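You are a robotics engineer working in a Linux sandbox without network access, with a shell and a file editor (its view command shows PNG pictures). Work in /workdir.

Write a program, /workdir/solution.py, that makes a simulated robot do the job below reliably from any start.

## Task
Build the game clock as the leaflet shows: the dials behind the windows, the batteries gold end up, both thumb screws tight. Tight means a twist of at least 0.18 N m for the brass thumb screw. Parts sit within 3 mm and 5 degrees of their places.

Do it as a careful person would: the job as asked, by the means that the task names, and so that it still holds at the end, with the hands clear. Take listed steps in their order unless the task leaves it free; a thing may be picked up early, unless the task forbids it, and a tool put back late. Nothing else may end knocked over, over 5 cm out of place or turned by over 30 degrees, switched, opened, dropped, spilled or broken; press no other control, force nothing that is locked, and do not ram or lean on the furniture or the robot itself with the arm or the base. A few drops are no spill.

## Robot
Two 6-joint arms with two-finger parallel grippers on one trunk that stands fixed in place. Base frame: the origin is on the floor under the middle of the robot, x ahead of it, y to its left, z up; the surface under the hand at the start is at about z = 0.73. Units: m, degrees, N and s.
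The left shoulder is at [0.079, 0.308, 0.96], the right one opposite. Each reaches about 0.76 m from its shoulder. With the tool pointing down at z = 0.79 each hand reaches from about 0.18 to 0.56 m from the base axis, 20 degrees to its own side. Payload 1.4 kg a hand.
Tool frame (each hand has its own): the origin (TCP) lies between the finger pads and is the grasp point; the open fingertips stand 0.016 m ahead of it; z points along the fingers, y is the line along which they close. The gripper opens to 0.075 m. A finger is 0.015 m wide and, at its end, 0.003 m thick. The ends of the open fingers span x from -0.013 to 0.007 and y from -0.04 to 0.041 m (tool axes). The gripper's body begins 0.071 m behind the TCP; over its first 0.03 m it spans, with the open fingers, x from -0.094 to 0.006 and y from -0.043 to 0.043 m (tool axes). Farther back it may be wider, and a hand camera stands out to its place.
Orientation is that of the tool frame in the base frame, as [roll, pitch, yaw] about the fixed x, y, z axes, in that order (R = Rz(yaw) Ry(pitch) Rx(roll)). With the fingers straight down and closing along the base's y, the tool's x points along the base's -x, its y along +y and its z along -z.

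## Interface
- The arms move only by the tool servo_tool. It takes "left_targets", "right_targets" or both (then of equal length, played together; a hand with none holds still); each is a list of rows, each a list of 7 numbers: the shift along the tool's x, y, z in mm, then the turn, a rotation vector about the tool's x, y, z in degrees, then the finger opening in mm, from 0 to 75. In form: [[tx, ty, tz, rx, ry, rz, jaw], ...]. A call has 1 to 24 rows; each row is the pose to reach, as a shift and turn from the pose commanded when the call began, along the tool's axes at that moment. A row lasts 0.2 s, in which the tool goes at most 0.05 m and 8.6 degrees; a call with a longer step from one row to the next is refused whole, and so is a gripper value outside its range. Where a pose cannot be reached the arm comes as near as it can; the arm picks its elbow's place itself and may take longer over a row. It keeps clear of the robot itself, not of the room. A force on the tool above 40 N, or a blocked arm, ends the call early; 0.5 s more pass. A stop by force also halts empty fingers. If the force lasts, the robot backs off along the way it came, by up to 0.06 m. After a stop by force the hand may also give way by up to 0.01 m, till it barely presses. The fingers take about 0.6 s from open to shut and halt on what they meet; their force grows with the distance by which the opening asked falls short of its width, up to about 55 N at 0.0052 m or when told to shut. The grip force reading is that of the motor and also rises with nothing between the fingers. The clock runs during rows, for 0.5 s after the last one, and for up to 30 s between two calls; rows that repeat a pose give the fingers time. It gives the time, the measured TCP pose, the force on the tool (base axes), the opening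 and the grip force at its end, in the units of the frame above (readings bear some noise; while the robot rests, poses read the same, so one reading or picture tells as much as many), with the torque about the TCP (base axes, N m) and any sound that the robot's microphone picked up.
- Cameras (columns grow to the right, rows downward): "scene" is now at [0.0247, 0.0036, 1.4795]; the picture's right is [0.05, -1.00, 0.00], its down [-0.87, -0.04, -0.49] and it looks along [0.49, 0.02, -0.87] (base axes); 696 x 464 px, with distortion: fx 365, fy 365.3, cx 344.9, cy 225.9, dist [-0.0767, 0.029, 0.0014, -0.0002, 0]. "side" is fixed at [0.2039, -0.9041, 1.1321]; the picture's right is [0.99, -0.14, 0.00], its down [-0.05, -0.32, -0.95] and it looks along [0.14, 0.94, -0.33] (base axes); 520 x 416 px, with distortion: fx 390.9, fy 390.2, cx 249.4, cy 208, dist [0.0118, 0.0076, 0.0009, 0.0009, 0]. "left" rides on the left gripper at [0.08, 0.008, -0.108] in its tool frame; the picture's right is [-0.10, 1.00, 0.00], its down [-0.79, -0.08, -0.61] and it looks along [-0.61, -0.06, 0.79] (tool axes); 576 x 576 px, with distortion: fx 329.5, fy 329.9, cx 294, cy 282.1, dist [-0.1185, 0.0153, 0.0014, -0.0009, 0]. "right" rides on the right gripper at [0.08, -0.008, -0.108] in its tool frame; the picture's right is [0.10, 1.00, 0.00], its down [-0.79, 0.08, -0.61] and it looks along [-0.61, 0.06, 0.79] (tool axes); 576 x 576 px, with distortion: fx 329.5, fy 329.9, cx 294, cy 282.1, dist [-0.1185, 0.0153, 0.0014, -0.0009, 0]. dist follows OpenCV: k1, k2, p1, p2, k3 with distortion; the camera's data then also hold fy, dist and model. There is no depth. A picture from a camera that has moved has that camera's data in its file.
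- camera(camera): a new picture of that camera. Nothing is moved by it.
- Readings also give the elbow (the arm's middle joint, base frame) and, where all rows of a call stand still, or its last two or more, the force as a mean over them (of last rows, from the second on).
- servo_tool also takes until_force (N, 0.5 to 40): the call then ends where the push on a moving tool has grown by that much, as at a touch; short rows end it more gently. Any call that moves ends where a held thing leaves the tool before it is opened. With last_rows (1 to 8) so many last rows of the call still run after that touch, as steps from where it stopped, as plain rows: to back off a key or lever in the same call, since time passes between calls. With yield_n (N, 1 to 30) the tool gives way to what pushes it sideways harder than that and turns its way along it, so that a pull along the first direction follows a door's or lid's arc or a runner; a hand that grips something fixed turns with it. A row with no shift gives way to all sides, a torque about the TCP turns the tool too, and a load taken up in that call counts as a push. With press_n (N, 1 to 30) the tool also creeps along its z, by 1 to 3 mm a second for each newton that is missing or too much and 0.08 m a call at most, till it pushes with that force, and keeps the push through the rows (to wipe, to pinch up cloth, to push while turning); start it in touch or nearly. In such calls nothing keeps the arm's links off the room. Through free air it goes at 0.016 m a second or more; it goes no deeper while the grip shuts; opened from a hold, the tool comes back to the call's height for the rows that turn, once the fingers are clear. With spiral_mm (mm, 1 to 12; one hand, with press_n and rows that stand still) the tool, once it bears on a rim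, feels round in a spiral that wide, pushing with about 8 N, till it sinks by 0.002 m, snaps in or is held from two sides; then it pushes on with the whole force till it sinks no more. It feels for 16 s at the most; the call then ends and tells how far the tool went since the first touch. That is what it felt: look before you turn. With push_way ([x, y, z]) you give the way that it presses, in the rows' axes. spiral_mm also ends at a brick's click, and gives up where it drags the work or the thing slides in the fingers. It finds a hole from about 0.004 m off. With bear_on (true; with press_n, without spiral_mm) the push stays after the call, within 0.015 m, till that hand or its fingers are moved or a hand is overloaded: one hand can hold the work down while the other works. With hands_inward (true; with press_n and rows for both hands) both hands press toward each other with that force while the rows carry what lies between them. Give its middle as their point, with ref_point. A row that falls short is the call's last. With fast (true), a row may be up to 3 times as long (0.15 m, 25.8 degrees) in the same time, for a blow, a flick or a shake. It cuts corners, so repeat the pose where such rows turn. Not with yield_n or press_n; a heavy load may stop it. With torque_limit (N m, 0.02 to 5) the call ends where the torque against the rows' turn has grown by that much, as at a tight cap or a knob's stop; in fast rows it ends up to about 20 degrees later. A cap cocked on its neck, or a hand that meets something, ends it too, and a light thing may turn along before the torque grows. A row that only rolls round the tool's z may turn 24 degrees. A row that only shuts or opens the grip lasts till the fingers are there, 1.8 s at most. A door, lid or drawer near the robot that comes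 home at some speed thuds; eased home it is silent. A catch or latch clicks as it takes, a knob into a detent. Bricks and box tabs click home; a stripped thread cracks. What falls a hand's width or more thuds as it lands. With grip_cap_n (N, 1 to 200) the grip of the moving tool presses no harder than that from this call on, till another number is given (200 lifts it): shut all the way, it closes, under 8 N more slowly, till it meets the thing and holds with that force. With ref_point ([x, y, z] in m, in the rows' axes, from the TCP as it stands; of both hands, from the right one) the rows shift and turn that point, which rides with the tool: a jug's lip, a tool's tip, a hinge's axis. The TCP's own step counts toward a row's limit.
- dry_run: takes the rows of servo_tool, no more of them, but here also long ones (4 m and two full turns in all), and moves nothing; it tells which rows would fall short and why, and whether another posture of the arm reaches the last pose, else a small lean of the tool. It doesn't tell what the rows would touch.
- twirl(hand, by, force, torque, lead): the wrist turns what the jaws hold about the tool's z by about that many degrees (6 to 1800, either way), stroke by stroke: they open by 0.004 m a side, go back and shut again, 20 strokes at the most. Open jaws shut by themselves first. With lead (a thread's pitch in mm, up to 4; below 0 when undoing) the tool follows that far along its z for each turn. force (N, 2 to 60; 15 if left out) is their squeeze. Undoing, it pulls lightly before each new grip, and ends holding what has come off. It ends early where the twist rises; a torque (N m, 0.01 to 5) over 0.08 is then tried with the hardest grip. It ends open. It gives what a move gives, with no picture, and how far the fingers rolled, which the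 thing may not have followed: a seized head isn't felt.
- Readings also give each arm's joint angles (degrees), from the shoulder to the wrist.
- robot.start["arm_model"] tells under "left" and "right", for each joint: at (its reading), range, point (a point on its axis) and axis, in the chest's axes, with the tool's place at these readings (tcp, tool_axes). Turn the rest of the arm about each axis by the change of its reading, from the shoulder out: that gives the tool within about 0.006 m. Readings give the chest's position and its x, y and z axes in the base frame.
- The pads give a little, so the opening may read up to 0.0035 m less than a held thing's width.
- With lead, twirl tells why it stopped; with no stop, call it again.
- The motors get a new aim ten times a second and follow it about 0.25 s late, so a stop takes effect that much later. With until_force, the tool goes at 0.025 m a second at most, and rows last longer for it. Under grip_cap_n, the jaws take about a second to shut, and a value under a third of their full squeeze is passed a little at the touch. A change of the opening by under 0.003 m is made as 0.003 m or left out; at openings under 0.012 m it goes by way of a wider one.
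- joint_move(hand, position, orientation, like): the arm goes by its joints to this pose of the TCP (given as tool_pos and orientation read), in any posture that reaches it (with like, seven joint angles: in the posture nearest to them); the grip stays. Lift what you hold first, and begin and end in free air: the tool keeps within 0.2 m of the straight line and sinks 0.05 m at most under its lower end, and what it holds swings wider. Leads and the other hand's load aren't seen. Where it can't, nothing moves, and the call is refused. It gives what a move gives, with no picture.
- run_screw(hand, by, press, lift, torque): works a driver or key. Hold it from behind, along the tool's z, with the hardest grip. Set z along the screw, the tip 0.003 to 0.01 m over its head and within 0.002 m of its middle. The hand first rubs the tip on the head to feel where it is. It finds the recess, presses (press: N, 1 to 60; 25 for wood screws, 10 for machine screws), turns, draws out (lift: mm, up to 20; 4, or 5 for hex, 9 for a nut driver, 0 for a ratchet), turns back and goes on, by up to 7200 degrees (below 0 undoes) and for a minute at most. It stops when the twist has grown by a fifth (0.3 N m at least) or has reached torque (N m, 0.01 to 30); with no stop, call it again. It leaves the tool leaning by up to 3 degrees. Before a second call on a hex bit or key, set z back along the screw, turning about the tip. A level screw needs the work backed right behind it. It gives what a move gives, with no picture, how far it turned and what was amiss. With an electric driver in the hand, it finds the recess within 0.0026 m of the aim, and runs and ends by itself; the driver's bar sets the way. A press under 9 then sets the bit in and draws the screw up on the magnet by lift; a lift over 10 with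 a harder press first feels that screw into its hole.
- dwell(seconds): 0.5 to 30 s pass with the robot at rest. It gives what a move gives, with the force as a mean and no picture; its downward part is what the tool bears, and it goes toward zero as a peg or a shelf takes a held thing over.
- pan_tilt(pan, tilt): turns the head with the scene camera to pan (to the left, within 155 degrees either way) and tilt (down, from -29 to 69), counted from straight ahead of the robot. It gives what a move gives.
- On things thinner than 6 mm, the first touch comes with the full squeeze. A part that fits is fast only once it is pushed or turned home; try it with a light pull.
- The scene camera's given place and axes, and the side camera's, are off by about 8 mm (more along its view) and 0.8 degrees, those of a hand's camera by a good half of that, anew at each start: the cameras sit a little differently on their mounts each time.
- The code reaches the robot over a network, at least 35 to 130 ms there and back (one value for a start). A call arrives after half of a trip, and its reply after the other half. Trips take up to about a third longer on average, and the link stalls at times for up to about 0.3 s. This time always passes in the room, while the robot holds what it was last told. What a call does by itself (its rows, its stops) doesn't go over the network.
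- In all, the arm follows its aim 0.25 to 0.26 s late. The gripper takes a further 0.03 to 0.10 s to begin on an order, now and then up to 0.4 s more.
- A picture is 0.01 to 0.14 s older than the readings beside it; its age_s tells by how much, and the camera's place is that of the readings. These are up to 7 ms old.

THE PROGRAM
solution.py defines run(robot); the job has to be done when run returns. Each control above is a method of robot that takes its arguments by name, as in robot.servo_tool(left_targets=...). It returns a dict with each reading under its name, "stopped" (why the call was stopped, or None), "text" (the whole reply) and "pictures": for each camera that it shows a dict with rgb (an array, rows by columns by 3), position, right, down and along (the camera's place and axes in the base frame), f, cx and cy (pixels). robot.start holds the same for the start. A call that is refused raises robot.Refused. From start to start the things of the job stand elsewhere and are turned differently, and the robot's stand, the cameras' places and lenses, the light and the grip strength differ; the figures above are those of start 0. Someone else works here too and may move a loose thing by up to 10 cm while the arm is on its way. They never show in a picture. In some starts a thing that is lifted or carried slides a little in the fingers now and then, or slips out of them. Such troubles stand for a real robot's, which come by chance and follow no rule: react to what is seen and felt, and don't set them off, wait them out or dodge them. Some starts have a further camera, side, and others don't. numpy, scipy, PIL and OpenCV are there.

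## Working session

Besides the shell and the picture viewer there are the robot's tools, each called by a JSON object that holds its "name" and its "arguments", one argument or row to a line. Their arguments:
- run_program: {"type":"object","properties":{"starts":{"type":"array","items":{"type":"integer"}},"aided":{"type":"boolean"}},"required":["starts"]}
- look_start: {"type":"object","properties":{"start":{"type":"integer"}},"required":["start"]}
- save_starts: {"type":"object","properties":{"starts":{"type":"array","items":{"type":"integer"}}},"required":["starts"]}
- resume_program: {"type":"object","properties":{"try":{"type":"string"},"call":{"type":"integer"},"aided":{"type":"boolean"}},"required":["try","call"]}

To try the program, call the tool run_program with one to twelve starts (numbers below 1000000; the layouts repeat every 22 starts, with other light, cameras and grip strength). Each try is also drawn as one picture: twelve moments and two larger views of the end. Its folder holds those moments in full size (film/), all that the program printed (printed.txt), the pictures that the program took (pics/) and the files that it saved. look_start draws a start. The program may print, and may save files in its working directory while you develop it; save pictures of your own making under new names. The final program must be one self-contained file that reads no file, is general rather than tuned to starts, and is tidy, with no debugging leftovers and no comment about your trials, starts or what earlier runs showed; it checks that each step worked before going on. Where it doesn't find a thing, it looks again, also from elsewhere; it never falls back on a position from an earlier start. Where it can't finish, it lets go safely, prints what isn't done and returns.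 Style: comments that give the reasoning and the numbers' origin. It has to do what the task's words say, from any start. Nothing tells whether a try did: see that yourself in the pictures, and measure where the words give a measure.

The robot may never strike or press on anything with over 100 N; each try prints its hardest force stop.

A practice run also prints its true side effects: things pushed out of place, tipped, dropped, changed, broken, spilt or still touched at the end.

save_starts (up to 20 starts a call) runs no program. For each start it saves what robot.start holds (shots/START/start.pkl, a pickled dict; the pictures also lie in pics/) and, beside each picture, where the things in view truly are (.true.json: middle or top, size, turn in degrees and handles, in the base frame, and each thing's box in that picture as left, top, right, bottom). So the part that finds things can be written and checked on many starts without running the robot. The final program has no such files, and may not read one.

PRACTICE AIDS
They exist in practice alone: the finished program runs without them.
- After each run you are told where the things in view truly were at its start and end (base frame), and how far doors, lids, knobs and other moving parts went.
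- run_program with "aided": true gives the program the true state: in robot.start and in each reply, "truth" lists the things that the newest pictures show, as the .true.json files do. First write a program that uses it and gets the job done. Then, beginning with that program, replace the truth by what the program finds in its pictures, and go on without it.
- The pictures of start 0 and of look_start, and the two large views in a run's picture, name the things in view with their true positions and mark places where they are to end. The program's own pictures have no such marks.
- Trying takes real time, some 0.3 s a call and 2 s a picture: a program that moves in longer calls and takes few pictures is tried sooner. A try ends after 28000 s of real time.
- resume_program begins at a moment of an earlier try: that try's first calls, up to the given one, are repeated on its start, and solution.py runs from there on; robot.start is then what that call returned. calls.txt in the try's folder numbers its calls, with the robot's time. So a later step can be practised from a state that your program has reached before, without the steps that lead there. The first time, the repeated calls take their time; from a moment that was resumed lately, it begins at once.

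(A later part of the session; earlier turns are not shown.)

```bash
cd /workdir; wc -l src/*.py; cat src/85_job.py
```

```text
    37 src/00_head.py
    75 src/10_geometry.py
    56 src/20_kinematics.py
   138 src/30_shapes.py
   116 src/35_parts.py
   347 src/40_vision.py
   131 src/45_arm.py
   516 src/50_world.py
    53 src/55_ground.py
   314 src/60_motion.py
   102 src/65_looking.py
   116 src/70_grips.py
   382 src/75_planning.py
   396 src/80_handling.py
   411 src/85_job.py
  3190 total
# ------------------------------------------------------------------------------------ job

class Builder:
    """Goes through the leaflet, one move at a time, and picks itself up when one goes wrong."""
    PATIENCE = 12  # moves, good or bad, that one step of the leaflet may take

    def __init__(self, robot):
        self.world = World(robot.start)
        self.hands = [Hand(robot, self.world, arm) for arm in self.world.arms]
        self.scout, self.planner = Scout(self.world, self.hands), Planner(self.world, self.hands)
        self.seats = self.planner.seats
        self.active = self.hands[0]  # the hand that moved last
        self.site = None  # where the case is to go, and the parts that are in the way there
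        self.placed = False  # the case stands where it can be worked on
        self.shoves = 4  # how often a part may still be shoved before its turn
        self.home, self.hauls = None, 0  # where the pane's holder stood if it was drawn in; moves to put it back
        self.closed = 0  # the number of seats that are shut in, the top's included
        self.vain = 0  # searches in a row that have found nothing

    def use(self, hand):
        """Gives the table to one hand."""
        self.active = next(other for other in self.hands if other is not hand)
        self.active.park()
        self.active = hand
        return hand

    def laden(self):
        """The hand that holds something; if neither does, the active one."""
        return next((hand for hand in (self.active, *self.hands) if hand.held()), self.active)

    def todo(self):
        return [seat for seat in self.seats[self.closed:] if seat.thing is None]

    def loose(self):
        seated = [seat.thing for seat in self.seats]
        return [t for t in self.world.things if t.kind in PINCHES and t.kind != "case" and t not in seated]

    # -- finding things

    def missing(self, seats):
        """The kinds of which fewer have been seen twice than these seats need."""
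        kinds = [seat.kind for seat in seats]
        known = [t.kind for t in self.loose() if (t.parent if t.kind == "pane" and not t.root() else t).belief > 1]
        cases = [self.world.case] if self.world.case else self.world.named("case")
        return {kind for kind in kinds if known.count(kind) < kinds.count(kind)} | \
            (set() if any(case.belief > 1 for case in cases) else {"case"})

    def survey(self):
        """Looks over the table with both hands in turn, until all parts are known and a further
        picture would add less than about 250 square cm."""
        for hand in self.hands:
            hand.grip(0)
            hand.look()
        gains = [np.inf]
        for turns in range(10):
            hand = self.use(self.hands[turns % 2])
            gains += [self.scout.sweep(hand) for _ in range(4)]
            if turns and not self.missing(self.seats) and max(gains[-5], gains[-1]) < 45:
                break

    def nearest_hand(self, point):
        return min(self.hands, key=lambda hand: norm(hand.arm.base[:3, 3] - point)
                   - 0.1 * (hand is self.active) + (hand.held() is not None))

    def inspect(self, thing, **options):
        """Looks at a thing from elsewhere, with the hand that is nearer. Tells if it showed."""
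        return self.scout.inspect(self.use(self.nearest_hand(thing.middle())), thing, **options)

    def seek(self, seats):
        """Looks for what these seats lack: again at all that was seen but once, and over the
        table, beginning where it has been forgotten. Tells whether all is found."""
        world, checked, sweeps = self.world, [], 0
        while (missing := self.missing(seats)) and sweeps < 18:
            world.astray = missing - {"case", "pane"}
            glimpsed = [t for t in world.children(None)
                        if t.belief == 1 and t.kind.removesuffix(" holder") in missing and t not in checked]
            if glimpsed and len(checked) < 8:
                checked.append(glimpsed[0])
                self.inspect(glimpsed[0])
                continue
            # The hands take turns of three pictures. After one turn each, all is looked at anew.
            if sweeps == 6:
                self.scout.covered[:], self.scout.lure = 0, 1.0
            self.scout.sweep(self.use(self.hands[self.hands.index(self.active) - (sweeps % 3 == 0 < sweeps)]))
            sweeps += 1
        world.astray = set()
        return not missing

    def find(self, seats):
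        self.vain = 0 if self.seek(seats) else self.vain + 1
        if self.vain:
            raise Trouble("not found: " + ", ".join(self.missing(seats)))

    def choose_case(self):
        """Settles which thing is the case, and makes sure which side its windows are on."""
        self.find([])
        case = self.world.named("case")[0]
        for _ in range(4):
            if case.facing < 3 and case in self.world.things:
                self.inspect(case)
        say("facing %.1f" % case.facing)  # DEV
        if case not in self.world.things or case.facing < 1:
            raise Trouble("the case's windows can't be made out")
        self.world.case = case

    # -- moving things

    def take(self, thing, plan):
        """Begins the next move of a plan (cost, Move) by taking the thing up. Returns its Carry."""
        cost, move = plan
        if not np.isfinite(cost):
            raise Trouble(f"there is no way to bring the {thing.kind} to its place", thing)
        say(thing.kind, move.hand.arm.name, "cost %.1f" % cost, move.end, "tilt %.0f/%.0f" % tuple(angle_between(np.array([move.start @ move.tool, move.goal @ move.tool])[:, :3, 2], -Z) / DEG), "skew %.0f" % (norm(gap(move.tool, move.approach)[3:]) / DEG), "t", move.hand.reply["time_s"])  # DEV
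        self.use(move.hand)
        carry = Carry(self.world, move, thing)
        if not thing.root():
            try:
                carry.pick()
            except Trouble:
                thing.failures.append(move.start @ move.approach)
                raise
        return carry

    def carry(self, thing, plan, seat=None):
        """Makes the next move of a plan. Tells whether that reached the goal."""
        carry, move = self.take(thing, plan), plan[1]
        if seat and move.end is not None:
            try:
                carry.insert(seat)
            except Trouble:
                seat.failures.append(move)
                move.hand.balks += 1
                raise
        else:
            carry.put()
        self.world.excused = []
        return move.end is not None

    def set_down(self, thing):
        """Puts a thing on the table, wherever there is room."""
        anywhere = np.zeros((1, 2, len(self.planner.grips[thing.kind].tool)))
        self.carry(thing, self.planner.plan(thing, thing.pose()[None], anywhere, aside=True))

    def shove(self, thing, gone=()):
        """Pushes a stuck part elsewhere, where it has to be found anew. Tells if there is a way."""
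        if not (plan := self.planner.shove(thing, gone)):
            return False
        hand, start, end = plan
        say("shove", thing.kind, hand.arm.name, np.round(thing.middle() / MM), "by", np.round((end - start)[:3, 3] / MM), "tilt %.0f" % (angle_between(start[:3, 2], -Z) / DEG))  # DEV
        before = thing.middle()
        self.use(hand).grip(0)
        hand.travel(hand.arm.angles(shifted(start, RISE * Z)))
        hand.look()
        if thing not in self.world.things or norm(thing.middle() - before) > 8 * MM:
            raise Trouble(f"the {thing.kind} is not where it was", thing)
        start, end = shifted(np.array([start, end]), thing.middle() - before)
        hand.glide(start, 3 * MM, free=False)
        self.world.forget(thing)
        self.scout.forget(end[:3, 3], 0.12)
        hand.glide(end, 3 * MM, free=False)
        hand.glide(shifted(end, 0.15 * (start - end)[:3, 3] + RISE * Z), free=False)
        hand.look()
        return True

    def haul(self, home=None):
        """Makes one move toward swinging the pane's holder within reach, or back to its home."""
        self.find([seat for seat in self.seats if seat.kind == "rocker"])
        world, holder, hook = self.world, self.world.named("pane holder")[0], self.world.named("rocker")[0]
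        if not self.inspect(holder):
            raise Trouble("the pane's holder is not where it was", holder)
        way, costs, end, blockers = self.planner.haul(holder, home, hook, self.loose())
        say("haul", np.round(way[[0, -1], 0, :3, 3] / MM).tolist(), np.isfinite(costs).sum(), [t.kind for t in blockers])  # DEV
        if blockers:
            return self.set_down(blockers[0])
        carry = self.take(hook, self.planner.plan(hook, way[0], costs))
        if carry.move.end is None:
            return carry.put()
        self.home = holder.pose() if self.home is None else self.home
        carry.sweep(way[:, carry.move.end])
        world.reset(holder, like("pane", end, holder.pose()), spread((15, 15, 0.2), (0.2, 0.2, 8)))
        self.set_down(hook)
        self.inspect(holder)
        say("  hauled", holder.seen == world.pictures, gap(like("pane", end, holder.pose()), holder.pose()))  # DEV

    def put_back(self):
        """Makes one move to turn the pane's holder back to within half of the task's 30 degrees."""
        self.hauls += 1
        T = self.world.named("pane holder")[0].pose()
        say("  off", gap(like("pane", self.home, T), T))  # DEV
        if norm(gap(like("pane", self.home, T), T)[3:]) < 15 * DEG:
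            self.home, self.planner.reserved = None, []
        else:
            self.haul(self.home)

    def choose_site(self):
        """The case mostly stands too far out for the hands to work in it. Parts that are stuck
        for good are freed first, while there is still room round them."""
        self.seek(self.todo())
        gone = [self.world.case] + self.loose()
        for thing in self.loose():
            idle = self.shoves and not self.laden().held()
            if idle and (thing.parent or thing).belief > 1 and self.planner.stuck(thing, gone):
                if thing.kind == "pane":
                    return self.haul()
                self.shoves -= 1
                if self.shove(thing, gone):
                    return
        self.site = self.planner.site(self.world.case, self.todo(), self.loose())
        self.placed = self.site is None
        say("site", self.site and (np.round(self.site[0][:2, 3], 3), round(np.arctan2(self.site[0][1, 0], self.site[0][0, 0]) / DEG), [t.kind for t in self.site[1]]), np.round(self.planner.dev, 1))  # DEV

    def move_case(self):
        """Makes one move toward that. After trouble, the site is chosen anew."""
        case, planner, (site, blockers) = self.world.case, self.planner, self.site
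        self.site = None
        if blockers:
            thing = blockers[0]
            seat = next(seat for seat in self.seats if seat.kind == thing.kind)
            if thing in self.world.things:
                self.carry(thing, planner.plan(thing, *planner.puts(thing, seat, site), [(case.shape, site)], True))
            self.site = site, blockers[1:]
        else:
            self.placed = self.carry(case, planner.plan(case, *planner.picks(case, site)))
            self.site = None if self.placed else (site, [])

    def install(self, seat):
        """Makes one move toward filling a seat."""
        self.find([seat])
        things = [t for t in self.loose() if t.kind == seat.kind]
        things = [t for t in things if t.root()] or things
        for thing in things:
            if not thing.root() and seat.holds(self.world.case, thing):
                seat.thing = thing
                return self.confirm(seat)
        plans = [self.planner.topple(t) if t.kind == "rocker" and abs(t.pose()[2, 2]) < 0.5 else
                 self.planner.plan(t, *self.planner.puts(t, seat, self.world.case.pose())) for t in things]
        best = np.argmin([plan[0] + 3 * (t.belief < 2) for t, plan in zip(things, plans)])
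        if not np.isfinite(plans[best][0]):
            if seat.kind != "pane" and any(self.planner.stuck(thing) and self.shove(thing) for thing in things):
                return
            for thing in things:
                thing.failures.clear()
            # It may be the case's place that stands in the way.
            self.placed = self.closed > 0
        if self.carry(things[best], plans[best], seat):
            self.confirm(seat)

    def confirm(self, seat):
        """Looks whether a part sits in its seat; if not, it is a loose part again.

        The hand felt it go in, so it takes pictures from two sides to say otherwise; and two
        to outweigh one that does.
        """
        world, thing, against, good = self.world, seat.thing, 0, 0
        world.astray = {thing.kind} if thing.shape in STEMMED else set()
        for n in range(4):
            seat.fill(world, thing)
            if n:
                self.inspect(thing, distance=0.17)
            else:
                self.active.look()
            say("  seated", thing.seen == world.pictures, thing.hidden, thing.belief, seat.misfit(world.case, thing))  # DEV
            holds = seat.holds(world.case, thing)
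            against, good = against + (not holds), good + (holds and thing.seen == world.pictures)
            if good > against or against == 2 or not against and (n > (thing.shape in STEMMED) or thing.hidden):
                break
        if against > good:
            self.unseat(seat)
            raise Trouble(f"the {thing.kind} is not in its seat", thing)
        if thing.parent is None:
            seat.fill(world, thing)
        thing.play, thing.belief, world.astray = None, 4, set()
        if all(other.kind != seat.kind for other in self.todo()):
            world.sought.discard(seat.kind)
            for spare in [t for t in self.loose() if t.kind == seat.kind]:
                world.forget(spare)
        if seat.kind == "top":
            self.close_case(seat)

    def unseat(self, seat):
        self.world.attach(seat.thing, None)
        self.world.sought.add(seat.kind)
        seat.thing = None

    def close_case(self, seat):
        """From here on the case and its top are one thing, and nothing inside shows."""
        world, case = self.world, self.world.case
        for thing in world.children(case):
            world.forget(thing)
        case.kind, case.shape = "closed case", SHAPES["closed case"]
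        world.sought = world.sought - {"case"} | {"closed case"}
        self.closed = self.seats.index(seat) + 1

    def tighten(self, seat):
        hand, tool, poses = self.planner.stroke(seat.thing)
        say("twirl", hand.arm.name, "tilt %.0f" % (angle_between(tool[:3, 2], -Z) / DEG), "stroke", 15 * len(poses) - 15, "t", hand.reply["time_s"])  # DEV
        screw = seat.thing
        if not Twirl(self.world, seat, self.use(hand), tool, poses).run():
            # It has not caught its thread, so it is taken out and set in again.
            seat.fill(self.world, screw)
            self.unseat(seat)
            self.carry(screw, self.planner.plan(screw, *self.planner.puts(screw, seat, self.world.case.pose())), seat)

    # -- when something goes wrong

    def recover(self, suspect):
        """Backs off, and finds out where the suspected thing, or one that fell, is now."""
        world, hand = self.world, self.active
        world.excused, world.astray = [], set()
        if hand.lost_hold():
            suspect, hand.load = hand.held(), 0
            print(f"The {suspect.kind} was dropped.")
            self.scout.forget(suspect.middle(), 0.25)
            if suspect is world.case:
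                world.reset(suspect, pose(suspect.pose()[:3, :3], (*suspect.pose()[:2, 3], TABLE)), spread(10, 3))
                suspect.belief = 1
            else:
                world.forget(suspect)
        if not hand.held() and hand.arm.width > hand.jaw + 2 * MM:
            hand.grip(hand.arm.width + NARROW)
        if hand.arm.tool()[2, 3] < TABLE + 0.2:
            hand.rise(0.07)
        if suspect is not None and not suspect.root():
            self.scout.forget(suspect.middle(), 0.15)
            if suspect.kind == "pane" and suspect in world.things:
                suspect = suspect.parent
            before = suspect.pose()
            for _ in range(2):
                if suspect not in world.things or self.inspect(suspect):
                    if norm(gap(before, suspect.pose())[:3]) < 4 * MM:
                        world.excused = [suspect] + world.children(suspect)
                    break
            else:
                suspect.belief = min(suspect.belief, 1) - 1
                if suspect.parent is None and suspect is not world.case:
                    world.forget(suspect)

    # -- the whole job

    def next_step(self):
        """The name of the first step that is still to do, and a function that makes one move of it."""
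        world = self.world
        if world.case is None:
            return "finding the case", self.choose_case
        todo, held = self.todo(), self.laden().held()
        # A part that will not go in may sit otherwise in the fingers than it seems to. But the pane
        # stays in the hand, since it could not be taken up again.
        wanted = held and self.placed and todo and held.kind == todo[0].kind and self.laden().balks < 2
        if held and held.kind != "pane" and not wanted:
            return f"putting down the {held.kind}", lambda: self.set_down(held)
        if world.case.belief < 2:
            return "finding the case", lambda: self.find([])
        for seat in self.seats[self.closed:]:
            if seat.thing and seat.thing.belief <= 0 and not held and seat.twist < Twirl.NEEDED:
                return f"checking the {seat.kind}", lambda: self.confirm(seat)
        if self.home is not None and self.seats[0].thing and not held and self.hauls < 8:
            return "putting the pane's holder back", self.put_back
        if not self.placed:
            return ("moving the case", self.move_case) if self.site else ("choosing its place", self.choose_site)
        if todo:
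            return f"the {todo[0].kind} (part {self.seats.index(todo[0]) + 1})", lambda: self.install(todo[0])
        for seat in self.seats[-2:]:
            if seat.twist < Twirl.NEEDED:
                return f"tightening screw {self.seats.index(seat) - 8}", lambda: self.tighten(seat)
        return None, None

    def build(self):
        tries = {}
        while (step := self.next_step())[0]:
            name, move = step
            tries[name] = tries.get(name, 0) + 1
            if tries[name] > self.PATIENCE or self.vain > 3:
                print(f"Giving up on {name}.")
                return
            self.mark(name)  # DEV
            self.attempt(move)

    def attempt(self, move):
        """Makes a move; after trouble it recovers, and from trouble in that as well."""
        for _ in range(3):
            try:
                return move()
            except (Trouble, ArithmeticError, AttributeError, LookupError, TypeError, ValueError) as trouble:
                # Numbers that make no sense come from a wrong belief too; a fresh look mends both.
                print(f"Trouble: {trouble}.")
                if not isinstance(trouble, Trouble): __import__("traceback").print_exc(file=__import__("sys").stdout); print("CRASH")  # DEV
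                move = lambda suspect=getattr(trouble, "thing", None): self.recover(suspect)

    def finish(self):
        """Puts down what is held, takes the hands clear and says how things stand."""
        for hand in self.hands * 4:
            if hand.held():
                self.attempt(lambda: self.set_down(hand.held()))
        for hand in sorted(self.hands, key=lambda hand: hand is not self.active):
            self.active = hand
            self.attempt(hand.park)
        undone = [f"the {seat.kind} is not in" for seat in self.todo()]
        undone += ["a screw is not tight" for seat in self.seats[-2:] if seat.thing and seat.twist < Twirl.NEEDED]
        undone += ["the pane's holder is not back in its place"] * (self.home is not None)
        twists = " and ".join(f"{seat.twist:.2f}" for seat in self.seats[-2:])
        print("Not done: " + "; ".join(undone) if undone else f"The clock is built; its screws took over {twists} N m.")

    def mark(self, *a):  # DEV
        pass  # DEV


def run(robot):
    builder = Builder(robot)
    builder.attempt(builder.survey)
    builder.build()
    builder.finish()
```

```bash
cd /workdir; cat src/80_handling.py
```

```text
# ------------------------------------------------------------------------------- handling

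# Weights in N, from how far the arm sags under them.
WEIGHTS = {"case": 7.0, "top": 1.0, "movement": 0.6, "pane": 0.5}
SWUNG = 12 * DEG  # a part that leans so much over its seat has swung round in the fingers


class Carry:
    """Carries out one Move: takes the thing up, and sets it down or into its seat."""

    def __init__(self, world, move, thing):
        self.world, self.move, self.thing, self.hand, self.arm = world, move, thing, move.hand, move.hand.arm

    def pads(self):
        return self.arm.tool() @ pose(p=PAD * Z)

    def shown(self, thing):
        return thing in self.world.things and thing.seen == self.world.pictures

    def grip(self, rise=0.0, lead=3.0):
        """The tool's pose at the thing, or above it; ahead of a rolling one by a move's time."""
        return shifted(like(self.thing.kind, self.thing.ahead(lead), self.move.start) @ self.move.approach, rise * Z)

    def approach(self):
        """Comes down on the thing in stages. Each picture shows whether it is still there, and
        the nearer ones where it is to a fraction of a millimetre."""
        hand, thing = self.hand, self.thing
        hand.grip(self.move.opening)
        planned, sightings = self.grip(), []
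        for stage in range(3):
            if stage == 0:
                high = hand.raised(self.arm.angles(self.grip(RISE)), 0.07)
                if hand.clearance(high[None])[0] < 0.01:
                    continue
                hand.travel(high)
            elif stage == 1:
                hand.travel(self.arm.angles(self.grip(RISE)))
            else:
                hand.glide(self.grip(0.012))
            belief, blocked = thing.belief, stage == 2 and self.arm.tool()[2, 3] > self.grip(0.018)[2, 3]
            if room(self.arm.q) < 8 * DEG:
                # An arm that is almost stretched may stand 6 mm from where it is read.
                thing.play = self.world.doubt(thing, spread(4, 0.5))
            hand.look()
            if blocked:
                raise Trouble(f"something is in the way above the {thing.kind}", thing)
            # The pane hardly shows edge on, but its holder does.
            sightings.append(stage > 0 and (self.shown(thing) or self.shown(thing.parent)))
            change = gap(planned, self.grip())
            say("  look", stage, self.shown(thing), thing.hidden, change, *[thing.speed] * bool(thing.speed.any()))  # DEV
            if thing not in self.world.things or thing.belief < belief:
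                raise Trouble(f"the {thing.kind} is not where it was", thing)
            if norm(change[:3]) > 8 * MM + 2 * FETCH * norm(thing.speed) or norm(change[3:]) > 8 * DEG:
                raise Trouble(f"the {thing.kind} lies otherwise than it seemed")
        if not any(sightings) and thing not in self.world.excused:
            raise Trouble(f"the {thing.kind} can't be made out from above it", thing)

    def pick(self):
        world, hand, thing, move = self.world, self.hand, self.thing, self.move
        self.approach()
        # The joints stick, so the hand lands a millimetre or two off; by much more if it meets
        # something. Across the fingers there is the most room for that.
        bias = np.zeros(6)
        for tolerance in (1.8 * MM, 2.2 * MM, 2.6 * MM, 3.2 * MM):
            hand.glide(self.grip() @ nudge(bias), 3 * MM, free=False)
            miss = gap(self.grip(lead=0.6), self.arm.tool())
            say("  miss", miss)  # DEV
            if norm(miss[:3] * (1, 0.6, 1)) < tolerance + 0.5 * norm(thing.speed):
                break
            hand.glide(self.grip(0.012))
            bias[:3] -= 0.6 * np.clip(miss[:3], -3 * MM, 3 * MM)
        else:
            raise Trouble(f"the hand does not get down to the {thing.kind}", thing)
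        hand.grip(0)
        say("  width %.1f of %.1f, %.0f N" % (self.arm.width / MM, move.width / MM, hand.reply[self.arm.name + "_grip_force"]))  # DEV
        # The pads give by up to 3.5 mm.
        if not max(move.width - 4 * MM, move.width / 3) < self.arm.width < move.width + 2.5 * MM:
            hand.grip(move.opening)
            world.unsettle(thing, spread((3, 3, 0.1), (0.1, 0.1, 5)))
            raise Trouble(f"the fingers did not close on the {thing.kind} as they should", thing)
        # The pads centre the thing and turn it flat to them; along them it stays as it was.
        pads, ideal = self.pads(), self.arm.tool() @ inv(move.tool)
        stood = like(thing.kind, thing.pose(), move.start)
        off = gap(pads, stood @ move.approach @ inv(move.tool) @ inv(ideal) @ pads) * (1, 0, 1, 0, 1, 0)
        held = pads @ nudge(off) @ inv(pads) @ ideal
        if thing.kind == "pane":
            world.sought.discard("pane")
            world.reset(thing.parent, held @ inv(stood) @ thing.parent.pose(), spread((3, 3, 0.2), (0.2, 0.2, 3)))
        world.reset(thing, held, spread((1, 0.3, 1), (0.7, 1.5, 0.7)), self.arm, pads)
        thing.play = world.doubt(thing, spread((3, 0.1, 3), (0.3, 7, 0.3)), pads)
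        hand.span, hand.balks, hand.snags, thing.belief = self.arm.width, 0, 0, 4
        self.weigh(sum(WEIGHTS.get(t.kind, 0.2) for t in [thing] + world.children(thing)))
        hand.glide(shifted(self.arm.tool(), RISE * Z), 4 * MM)
        self.check_hold()

    def weigh(self, load):
        """The links bend unseen under a load, by about 0.4 degrees under the case."""
        self.world.moved(self.arm, abs(load - self.hand.load) * 8 * DEG)
        self.hand.load = load

    def check_hold(self):
        """Looks at the thing in the fingers, where it may have slid. Tells whether it showed."""
        if self.hand.lost_hold():
            raise Trouble(f"the {self.thing.kind} slipped out of the fingers")
        self.world.unsettle(self.thing, spread((0.4, 0.03, 0.4), (0.05, 0.5, 0.05)), self.pads())
        before = self.thing.local  # DEV
        self.hand.look()
        say("  hold", self.shown(self.thing), self.thing.hidden, "case", self.shown(self.world.case), gap(before, self.thing.local))  # DEV
        return self.shown(self.thing)

    def aim(self, T):
        """The tool's pose that brings the thing to pose T."""
        return T @ inv(like(self.thing.kind, self.thing.local, inv(self.move.tool)))

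    def let_go(self, parent, rise):
        hand = self.hand
        self.weigh(0)
        self.world.attach(self.thing, parent)
        hand.grip(self.move.width + NARROW)
        # A finger that lies under the thing has to be drawn out lengthwise.
        tool = self.arm.tool()
        away = shifted(tool, rise * (Z if workable(tool) else -tool[:3, 2]))
        try:
            hand.glide(away, 4 * MM, free=False)
        except Stopped:
            # The robot also stops where a finger that still brushed the thing comes off it.
            hand.glide(away, 4 * MM, free=False)

    def put(self):
        """Sets the thing down on the table, and opens only when the table bears it."""
        world, hand, thing, goal = self.world, self.hand, self.thing, self.move.goal
        hand.travel(self.arm.angles(self.aim(shifted(goal, RISE * Z))))
        self.check_hold()
        others = world.obstacles()
        if nearest(apply(goal, thing.shape.body)[None], np.zeros(len(thing.shape.body)), others, 0.01)[0] < 2 * MM:
            raise Trouble(f"the place for the {thing.kind} is no longer free")
        hand.glide(self.aim(shifted(goal, 0.01 * Z)))
        hand.glide(self.aim(shifted(goal, -3 * MM * Z)), 2 * MM, free=False)
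        if hand.load > 1:
            self.weigh(0)
            hand.glide(self.aim(shifted(goal, -3 * MM * Z)), free=False)
        say("  down", gap(self.aim(goal), self.arm.tool()))  # DEV
        # If it is held up time and again, it is on the table after all, but not as it seems to be.
        high = thing.pose()[2, 3] > goal[2, 3] + 7 * MM
        hand.snags += high
        if high and hand.snags < 3:
            raise Trouble(f"something is under the {thing.kind}")
        self.let_go(None, RISE)
        world.reset(thing, goal, spread((3, 3, 0.2), (0.3, 0.3, 4)))
        thing.failures.clear()
        if thing is not world.case and (high or thing.belief < 3 or not workable(self.arm.tool())):
            world.forget(thing)
        hand.look()
        say("  put", self.shown(thing), gap(goal, thing.pose()))  # DEV

    def sweep(self, poses):
        """Leads the thing down into the first of these poses, through the others, and up again.
        It bears down with 1 N, or it would ride up on what it drags."""
        hand = self.hand
        hand.travel(self.arm.angles(self.aim(shifted(poses[0], RISE * Z))))
        self.check_hold()
        hand.glide(self.aim(poses[0]), 3 * MM, free=False)
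        load, hand.load = hand.load, -1
        try:
            for T in poses:
                hand.glide(self.aim(T), 3 * MM, free=False)
                say("  swept", (self.arm.tool() - self.aim(T))[:3, 3] / MM)  # DEV
        finally:
            hand.load = load
        hand.glide(self.aim(shifted(poses[-1], RISE * Z)), free=False)

    def insert(self, seat):
        """Puts the thing into its seat, and lets go once it is in."""
        world, hand, thing, case = self.world, self.hand, self.thing, self.world.case
        local, drop = seat.poses[self.move.end], seat.drop[self.move.end, self.move.grip]

        def aim(height, aside=np.zeros(3)):
            return self.aim(case.pose() @ shifted(local @ pose(about(Z, aside[2])), (*aside[:2], height)))

        found, planned = case.seen >= world.pictures - 1, aim(0)
        for stage in range(2):
            if stage:
                hand.glide(aim(seat.mouth + 5 * MM))
            else:
                hand.travel(self.arm.angles(aim(seat.over + 8 * MM * (seat.kind != "pane"))))
            belief = case.belief
            self.check_hold()
            found = self.shown(case) or not stage and self.peek(aim(seat.over + 0.015)) or found
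            # A poor fit in plain view is a warning; if it comes back, it is the light's doing.
            misfits = not self.shown(case) and not case.hidden
            if case.belief < belief or stage and (misfits or not found) and case not in world.excused:
                raise Trouble("the case is not where it was", case)
            change = gap(planned, aim(0))
            if norm(change[:3]) > 15 * MM or norm(change[3:]) > 8 * DEG:
                raise Trouble(f"the case has moved, or the {thing.kind} in the fingers")
            if not stage and norm(seat.misfit(case, thing)[:2]) > 3 * MM:
                hand.travel(self.arm.angles(aim(seat.over)))
        if thing.belief < 3:
            hand.balks += 1
            raise Trouble(f"the {thing.kind} does not look right in the fingers")
        felt = self.thread(seat, local) if seat.kind == "pane" else np.zeros(3)
        if not (self.peck(seat, aim, drop, felt) and self.check_depth(seat)):
            height = seat.misfit(case, thing)[2]
            hand.glide(shifted(self.arm.tool(), max(seat.over - height, 0.01) * Z), free=False)
            raise Trouble(f"the {thing.kind} does not go in", case)
        self.let_go(case, seat.over - drop)
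        seat.fill(world, thing)

    def thread(self, seat, local):
        """Brings the pane into the case's mouth, which is only 2 mm longer, and up to the front wall.

        The corner nearer to the fingers dips in first, well clear of the walls, and slides along to
        the end wall; then the other follows. Returns how far off the walls were felt to be.
        """
        case, felt = self.world.case, np.zeros(3)
        side = np.sign((inv(case.pose()) @ self.pads())[0, 3])
        corner = shifted(seat.local, side * self.thing.shape.high[0] * X)

        def aim(along, back, depth, tilt):
            tilted = corner @ pose(about(Y, side * tilt * DEG)) @ inv(corner) @ local
            return self.aim(case.pose() @ shifted(tilted, np.array([side * along, back, -depth]) * MM + seat.mouth * Z))

        # The post between the movements ends 12 mm down. Each wall is aimed past by about 3 mm.
        stages = np.array([aim(-4, 3.5, -5, 3), aim(-4, 3.5, 5, 3), aim(4, 3.5, 5, 3), aim(4, 3.5, 6, 0),
                           aim(2, -3.5, 6, 0)])
        if room(self.arm.angles(stages)).min() > 0:
            for stage in stages:
                self.hand.glide(stage, 2.5 * MM, free=False)
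                say("  thread", seat.misfit(case, self.thing))  # DEV
            felt[:2] = np.clip(seat.misfit(case, self.thing)[:2] - (side * MM / 2, 0), -3 * MM, 3 * MM)
        return felt

    def check_depth(self, seat):
        """The hand also gets down if the thing slides or swings in it, or goes down beside the case."""
        self.check_hold()
        off = seat.misfit(self.world.case, self.thing)
        say("  depth", off)  # DEV
        return norm(off[:2]) < 5.5 * MM and off[2] < seat.inside + 2 * MM and norm(off[3:]) < SWUNG

    def peek(self, hover):
        """Looks past a thing that hides the case, from one side or the other. Tells if it showed."""
        case = self.world.case
        asides = self.arm.angles(shifted(hover, np.outer((0.07, -0.07, 0.11, -0.11), case.pose()[:3, 1])))
        clear = self.hand.clearance(asides, carried=self.hand.burden()) > 5 * MM
        for q in asides[clear & (room(asides) > 6 * DEG)][:3]:
            if self.hand.route(self.arm.q, q, self.hand.burden()):
                self.hand.travel(q)
                self.check_hold()
                if self.shown(case):
                    return True
        return False

    def peck(self, seat, aim, drop, felt):
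        """Works the thing down to the height at which it may be let go. Tells if it got there.

        Each stroke aims 8 mm past where the thing was held up, which presses with about 3 N.
        If it does not get on, it is lifted and tried again: where it landed tells how to aim
        better, and after a few tries the aim wanders outward, in case the pictures misled.
        """
        hand, level, stalls, way, reach = self.hand, seat.mouth, 0, [], 8 * MM
        # The pane is kept leaning on the front wall. Many strokes would swing it in the fingers.
        bias, strokes = (felt - 1.5 * MM * Y, 18) if seat.kind == "pane" else (felt.copy(), 40)
        # A round part may lean along the pads, which is also the way that the camera judges worst.
        along = np.cross((inv(self.world.case.pose()) @ self.arm.tool())[:3, 1], Z)
        stretch = np.eye(3) + np.outer(along, along) * 0.5 * (1 + hand.balks) * (seat.kind in ROUND)
        for count in range(strokes):
            # Steps of the golden angle fill a disc evenly.
            wander = max(stalls - 3, 0) ** 0.5 * stretch @ np.array(
                [0.5 * MM * np.cos(2.4 * stalls), 0.5 * MM * np.sin(2.4 * stalls), 0.15 * DEG * np.sin(stalls)])
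            start = aim(level + 4 * MM, wander + bias) if stalls else self.arm.tool()
            way.append(hand.straight(start, aim(max(level - reach, drop - 3 * MM), wander + bias), 2.5 * MM))
            hand.follow(np.vstack(way), free=False)
            now = seat.misfit(self.world.case, self.thing)
            say("  peck", count, "mouth %.1f drop %.1f" % (seat.mouth / MM, drop / MM), now)  # DEV
            if hand.lost_hold():
                break
            if now[2] < drop + 1.5 * MM or stalls >= 2 and now[2] < seat.inside:
                return True
            if now[2] < level - 3.5 * MM:
                # It has gone in, so this is where the opening is.
                way, reach, level, stalls = [], 16 * MM, now[2], 0
                bias[:2] += wander[:2]
                continue
            bias[:2] -= 0.4 * np.clip((now[:3] - wander - felt)[:2], -3 * MM, 3 * MM)
            if norm(bias - felt) > 9 * MM:
                # It is caught from the side, and more of this would drag the case along.
                break
            self.world.unsettle(self.world.case, spread((0.3, 0.3, 0), (0, 0, 0.15)))
            if stalls % 4 == 1 or stalls and now[2] < level - 1.5 * MM:
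                self.check_hold()
                now = seat.misfit(self.world.case, self.thing)
                if norm(now[3:]) > SWUNG:
                    break
            way, reach, level, stalls = [], 8 * MM, now[2], stalls + 1
            way.append(hand.straight(self.arm.tool(), shifted(self.arm.tool(), 5 * MM * Z)))
        return False


class Twirl:
    """Runs a thumb screw down with the fingers, stroke by stroke, and tightens it."""
    PITCH, TRAVEL = 1.0 * MM, 6.3 * MM  # from where it stands on its thread, to the top's face
    NEEDED, SCATTER = 0.18, 0.04  # N m: the task's twist, and how far a reading may be off

    def __init__(self, world, seat, hand, tool, poses):
        self.world, self.seat, self.screw, self.hand, self.arm = world, seat, seat.thing, hand, hand.arm
        # 2 mm deeper than a pinch, so that the pads cover the whole rim.
        self.tool, self.first, self.span = shifted(tool, -2 * MM * Z), poses[0, :3, :3], (len(poses) - 1) * 15 * DEG
        self.opening = 23.6 * MM + STROKE_GAP
        self.hold = np.eye(4)  # where the fingers took hold, against where they should have
        self.idle = [0.07]  # torques read while the screw ran freely: mostly the wrist's own friction

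    def aim(self, angle, rise=0.0):
        """The tool's pose so far into a stroke. The screw turns clockwise, seen from above."""
        foot = (*self.seat.local[:2, 3], self.screw.local[2, 3] + rise)
        return self.world.case.pose() @ pose(about(Z, -np.asarray(angle)) @ self.first, foot) @ self.tool

    def roll(self, start, end, **options):
        """Rolls about the screw: shut, as the fingers took hold, and 1 mm down; open, as is best."""
        angles = np.linspace(start, end, int(abs(end - start) / (7.2 * DEG)) + 2)[1:]
        tools = self.aim(angles) if self.hand.jaw else self.aim(angles, -MM) @ self.hold
        self.hand.follow(self.arm.angles(tools), free=len(angles) > 3, **options)
        return self.hand.reply[self.arm.name + "_ft_torque"][2]

    def look(self):
        """The wrist has to circle the screw, which may drag the case along by some millimetres."""
        world, case = self.world, self.world.case
        before, belief = case.pose(), case.belief
        world.unsettle(case, spread((1.5, 1.5, 0), (0, 0, 0.8)))
        world.unsettle(self.screw, spread((0, 0, 0.3), 0))
        self.hand.look()
        say("  screw", self.screw.seen == world.pictures, case.seen == world.pictures, self.seat.misfit(case, self.screw), gap(before, case.pose())[[0, 1, 5]].round(4) * 1000, gap(self.aim(0), self.arm.tool()))  # DEV
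        if case.belief < belief or norm(gap(before, case.pose())[:3]) > 0.015:
            raise Trouble("the case is not where it was", case)

    def take_hold(self):
        if norm(gap(self.aim(0), self.arm.tool())[:3]) > 3 * MM:
            self.hand.glide(self.aim(0), 3 * MM, free=False)
        self.hand.grip(0)
        if self.arm.width < 19 * MM:
            raise Trouble("the fingers missed a screw's head", self.screw)
        self.hold, self.screw.belief = inv(self.aim(0)) @ self.arm.tool(), 4

    def firm_up(self):
        """Turns on in steps of 3 degrees. Returns the twist that was surely reached, and the turn.

        From about 0.2 N m on the case would turn with the screw, so the hand bears down with 6 N.
        """
        twists, sure, self.hand.load = [0] * 4, 0, -6
        try:
            for angle in np.arange(3 * DEG, min(self.span, 30 * DEG), 3 * DEG):
                twists.append(self.roll(angle - 3 * DEG, angle) - np.median(self.idle))
                sure = max(sure, min(twists[-2:]) - self.SCATTER, np.mean(twists[-5:]) - self.SCATTER / 2)
                if sure > self.NEEDED + 0.03:
                    break
        finally:
            self.hand.load = 0
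        say("  twists " + " ".join("%.2f" % t for t in twists[4:]), "idle %.2f" % np.median(self.idle), gap(self.aim(angle), self.arm.tool()))  # DEV
        self.roll(angle, angle)
        self.world.unsettle(self.world.case, spread(0, (0, 0, angle / DEG / 5)), self.screw.pose())
        return sure, angle

    def run(self):
        """Tells whether the screw met any resistance."""
        hand, seat, screw = self.hand, self.seat, self.screw
        hand.grip(self.opening)
        hand.travel(self.arm.angles(self.aim(0, 0.025)))
        self.look()
        hand.glide(self.aim(0, 0.012))
        self.look()
        lowest, turned, firm = seat.local[2, 3] - self.TRAVEL, 0, 0
        # Half as many turns again as it takes.
        while turned < 1.5 * 2 * np.pi * self.TRAVEL / self.PITCH and firm < 4:
            self.take_hold()
            if firm:
                twist, angle = self.firm_up()
                seat.twist = max(seat.twist, twist)
                firm = 4 if twist > self.NEEDED else firm + 1 if twist > 0.07 else 0
            else:
                try:
                    torque, angle = self.roll(0, self.span, torque_limit=0.2), self.span
                    firm = int(torque > np.median(self.idle) + 0.12)
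                    self.idle += [torque] * (not firm)
                except Stopped:
                    firm, angle = 1, norm(gap(self.aim(0), self.arm.tool())[3:])
            screw.local[2, 3] = max(screw.local[2, 3] - self.PITCH * angle / (2 * np.pi), lowest)
            hand.grip(self.opening)
            turned += angle
            if firm < 4:
                self.roll(angle, 0)
                self.look()
        say("  turned %.0f" % (turned / DEG))  # DEV
        hand.glide(shifted(self.arm.tool(), 0.025 * Z), 4 * MM, free=False)
        self.look()
        if 0.07 < seat.twist < self.NEEDED:
            raise Trouble("a screw does not get tight", screw)
        return seat.twist > 0.07
```

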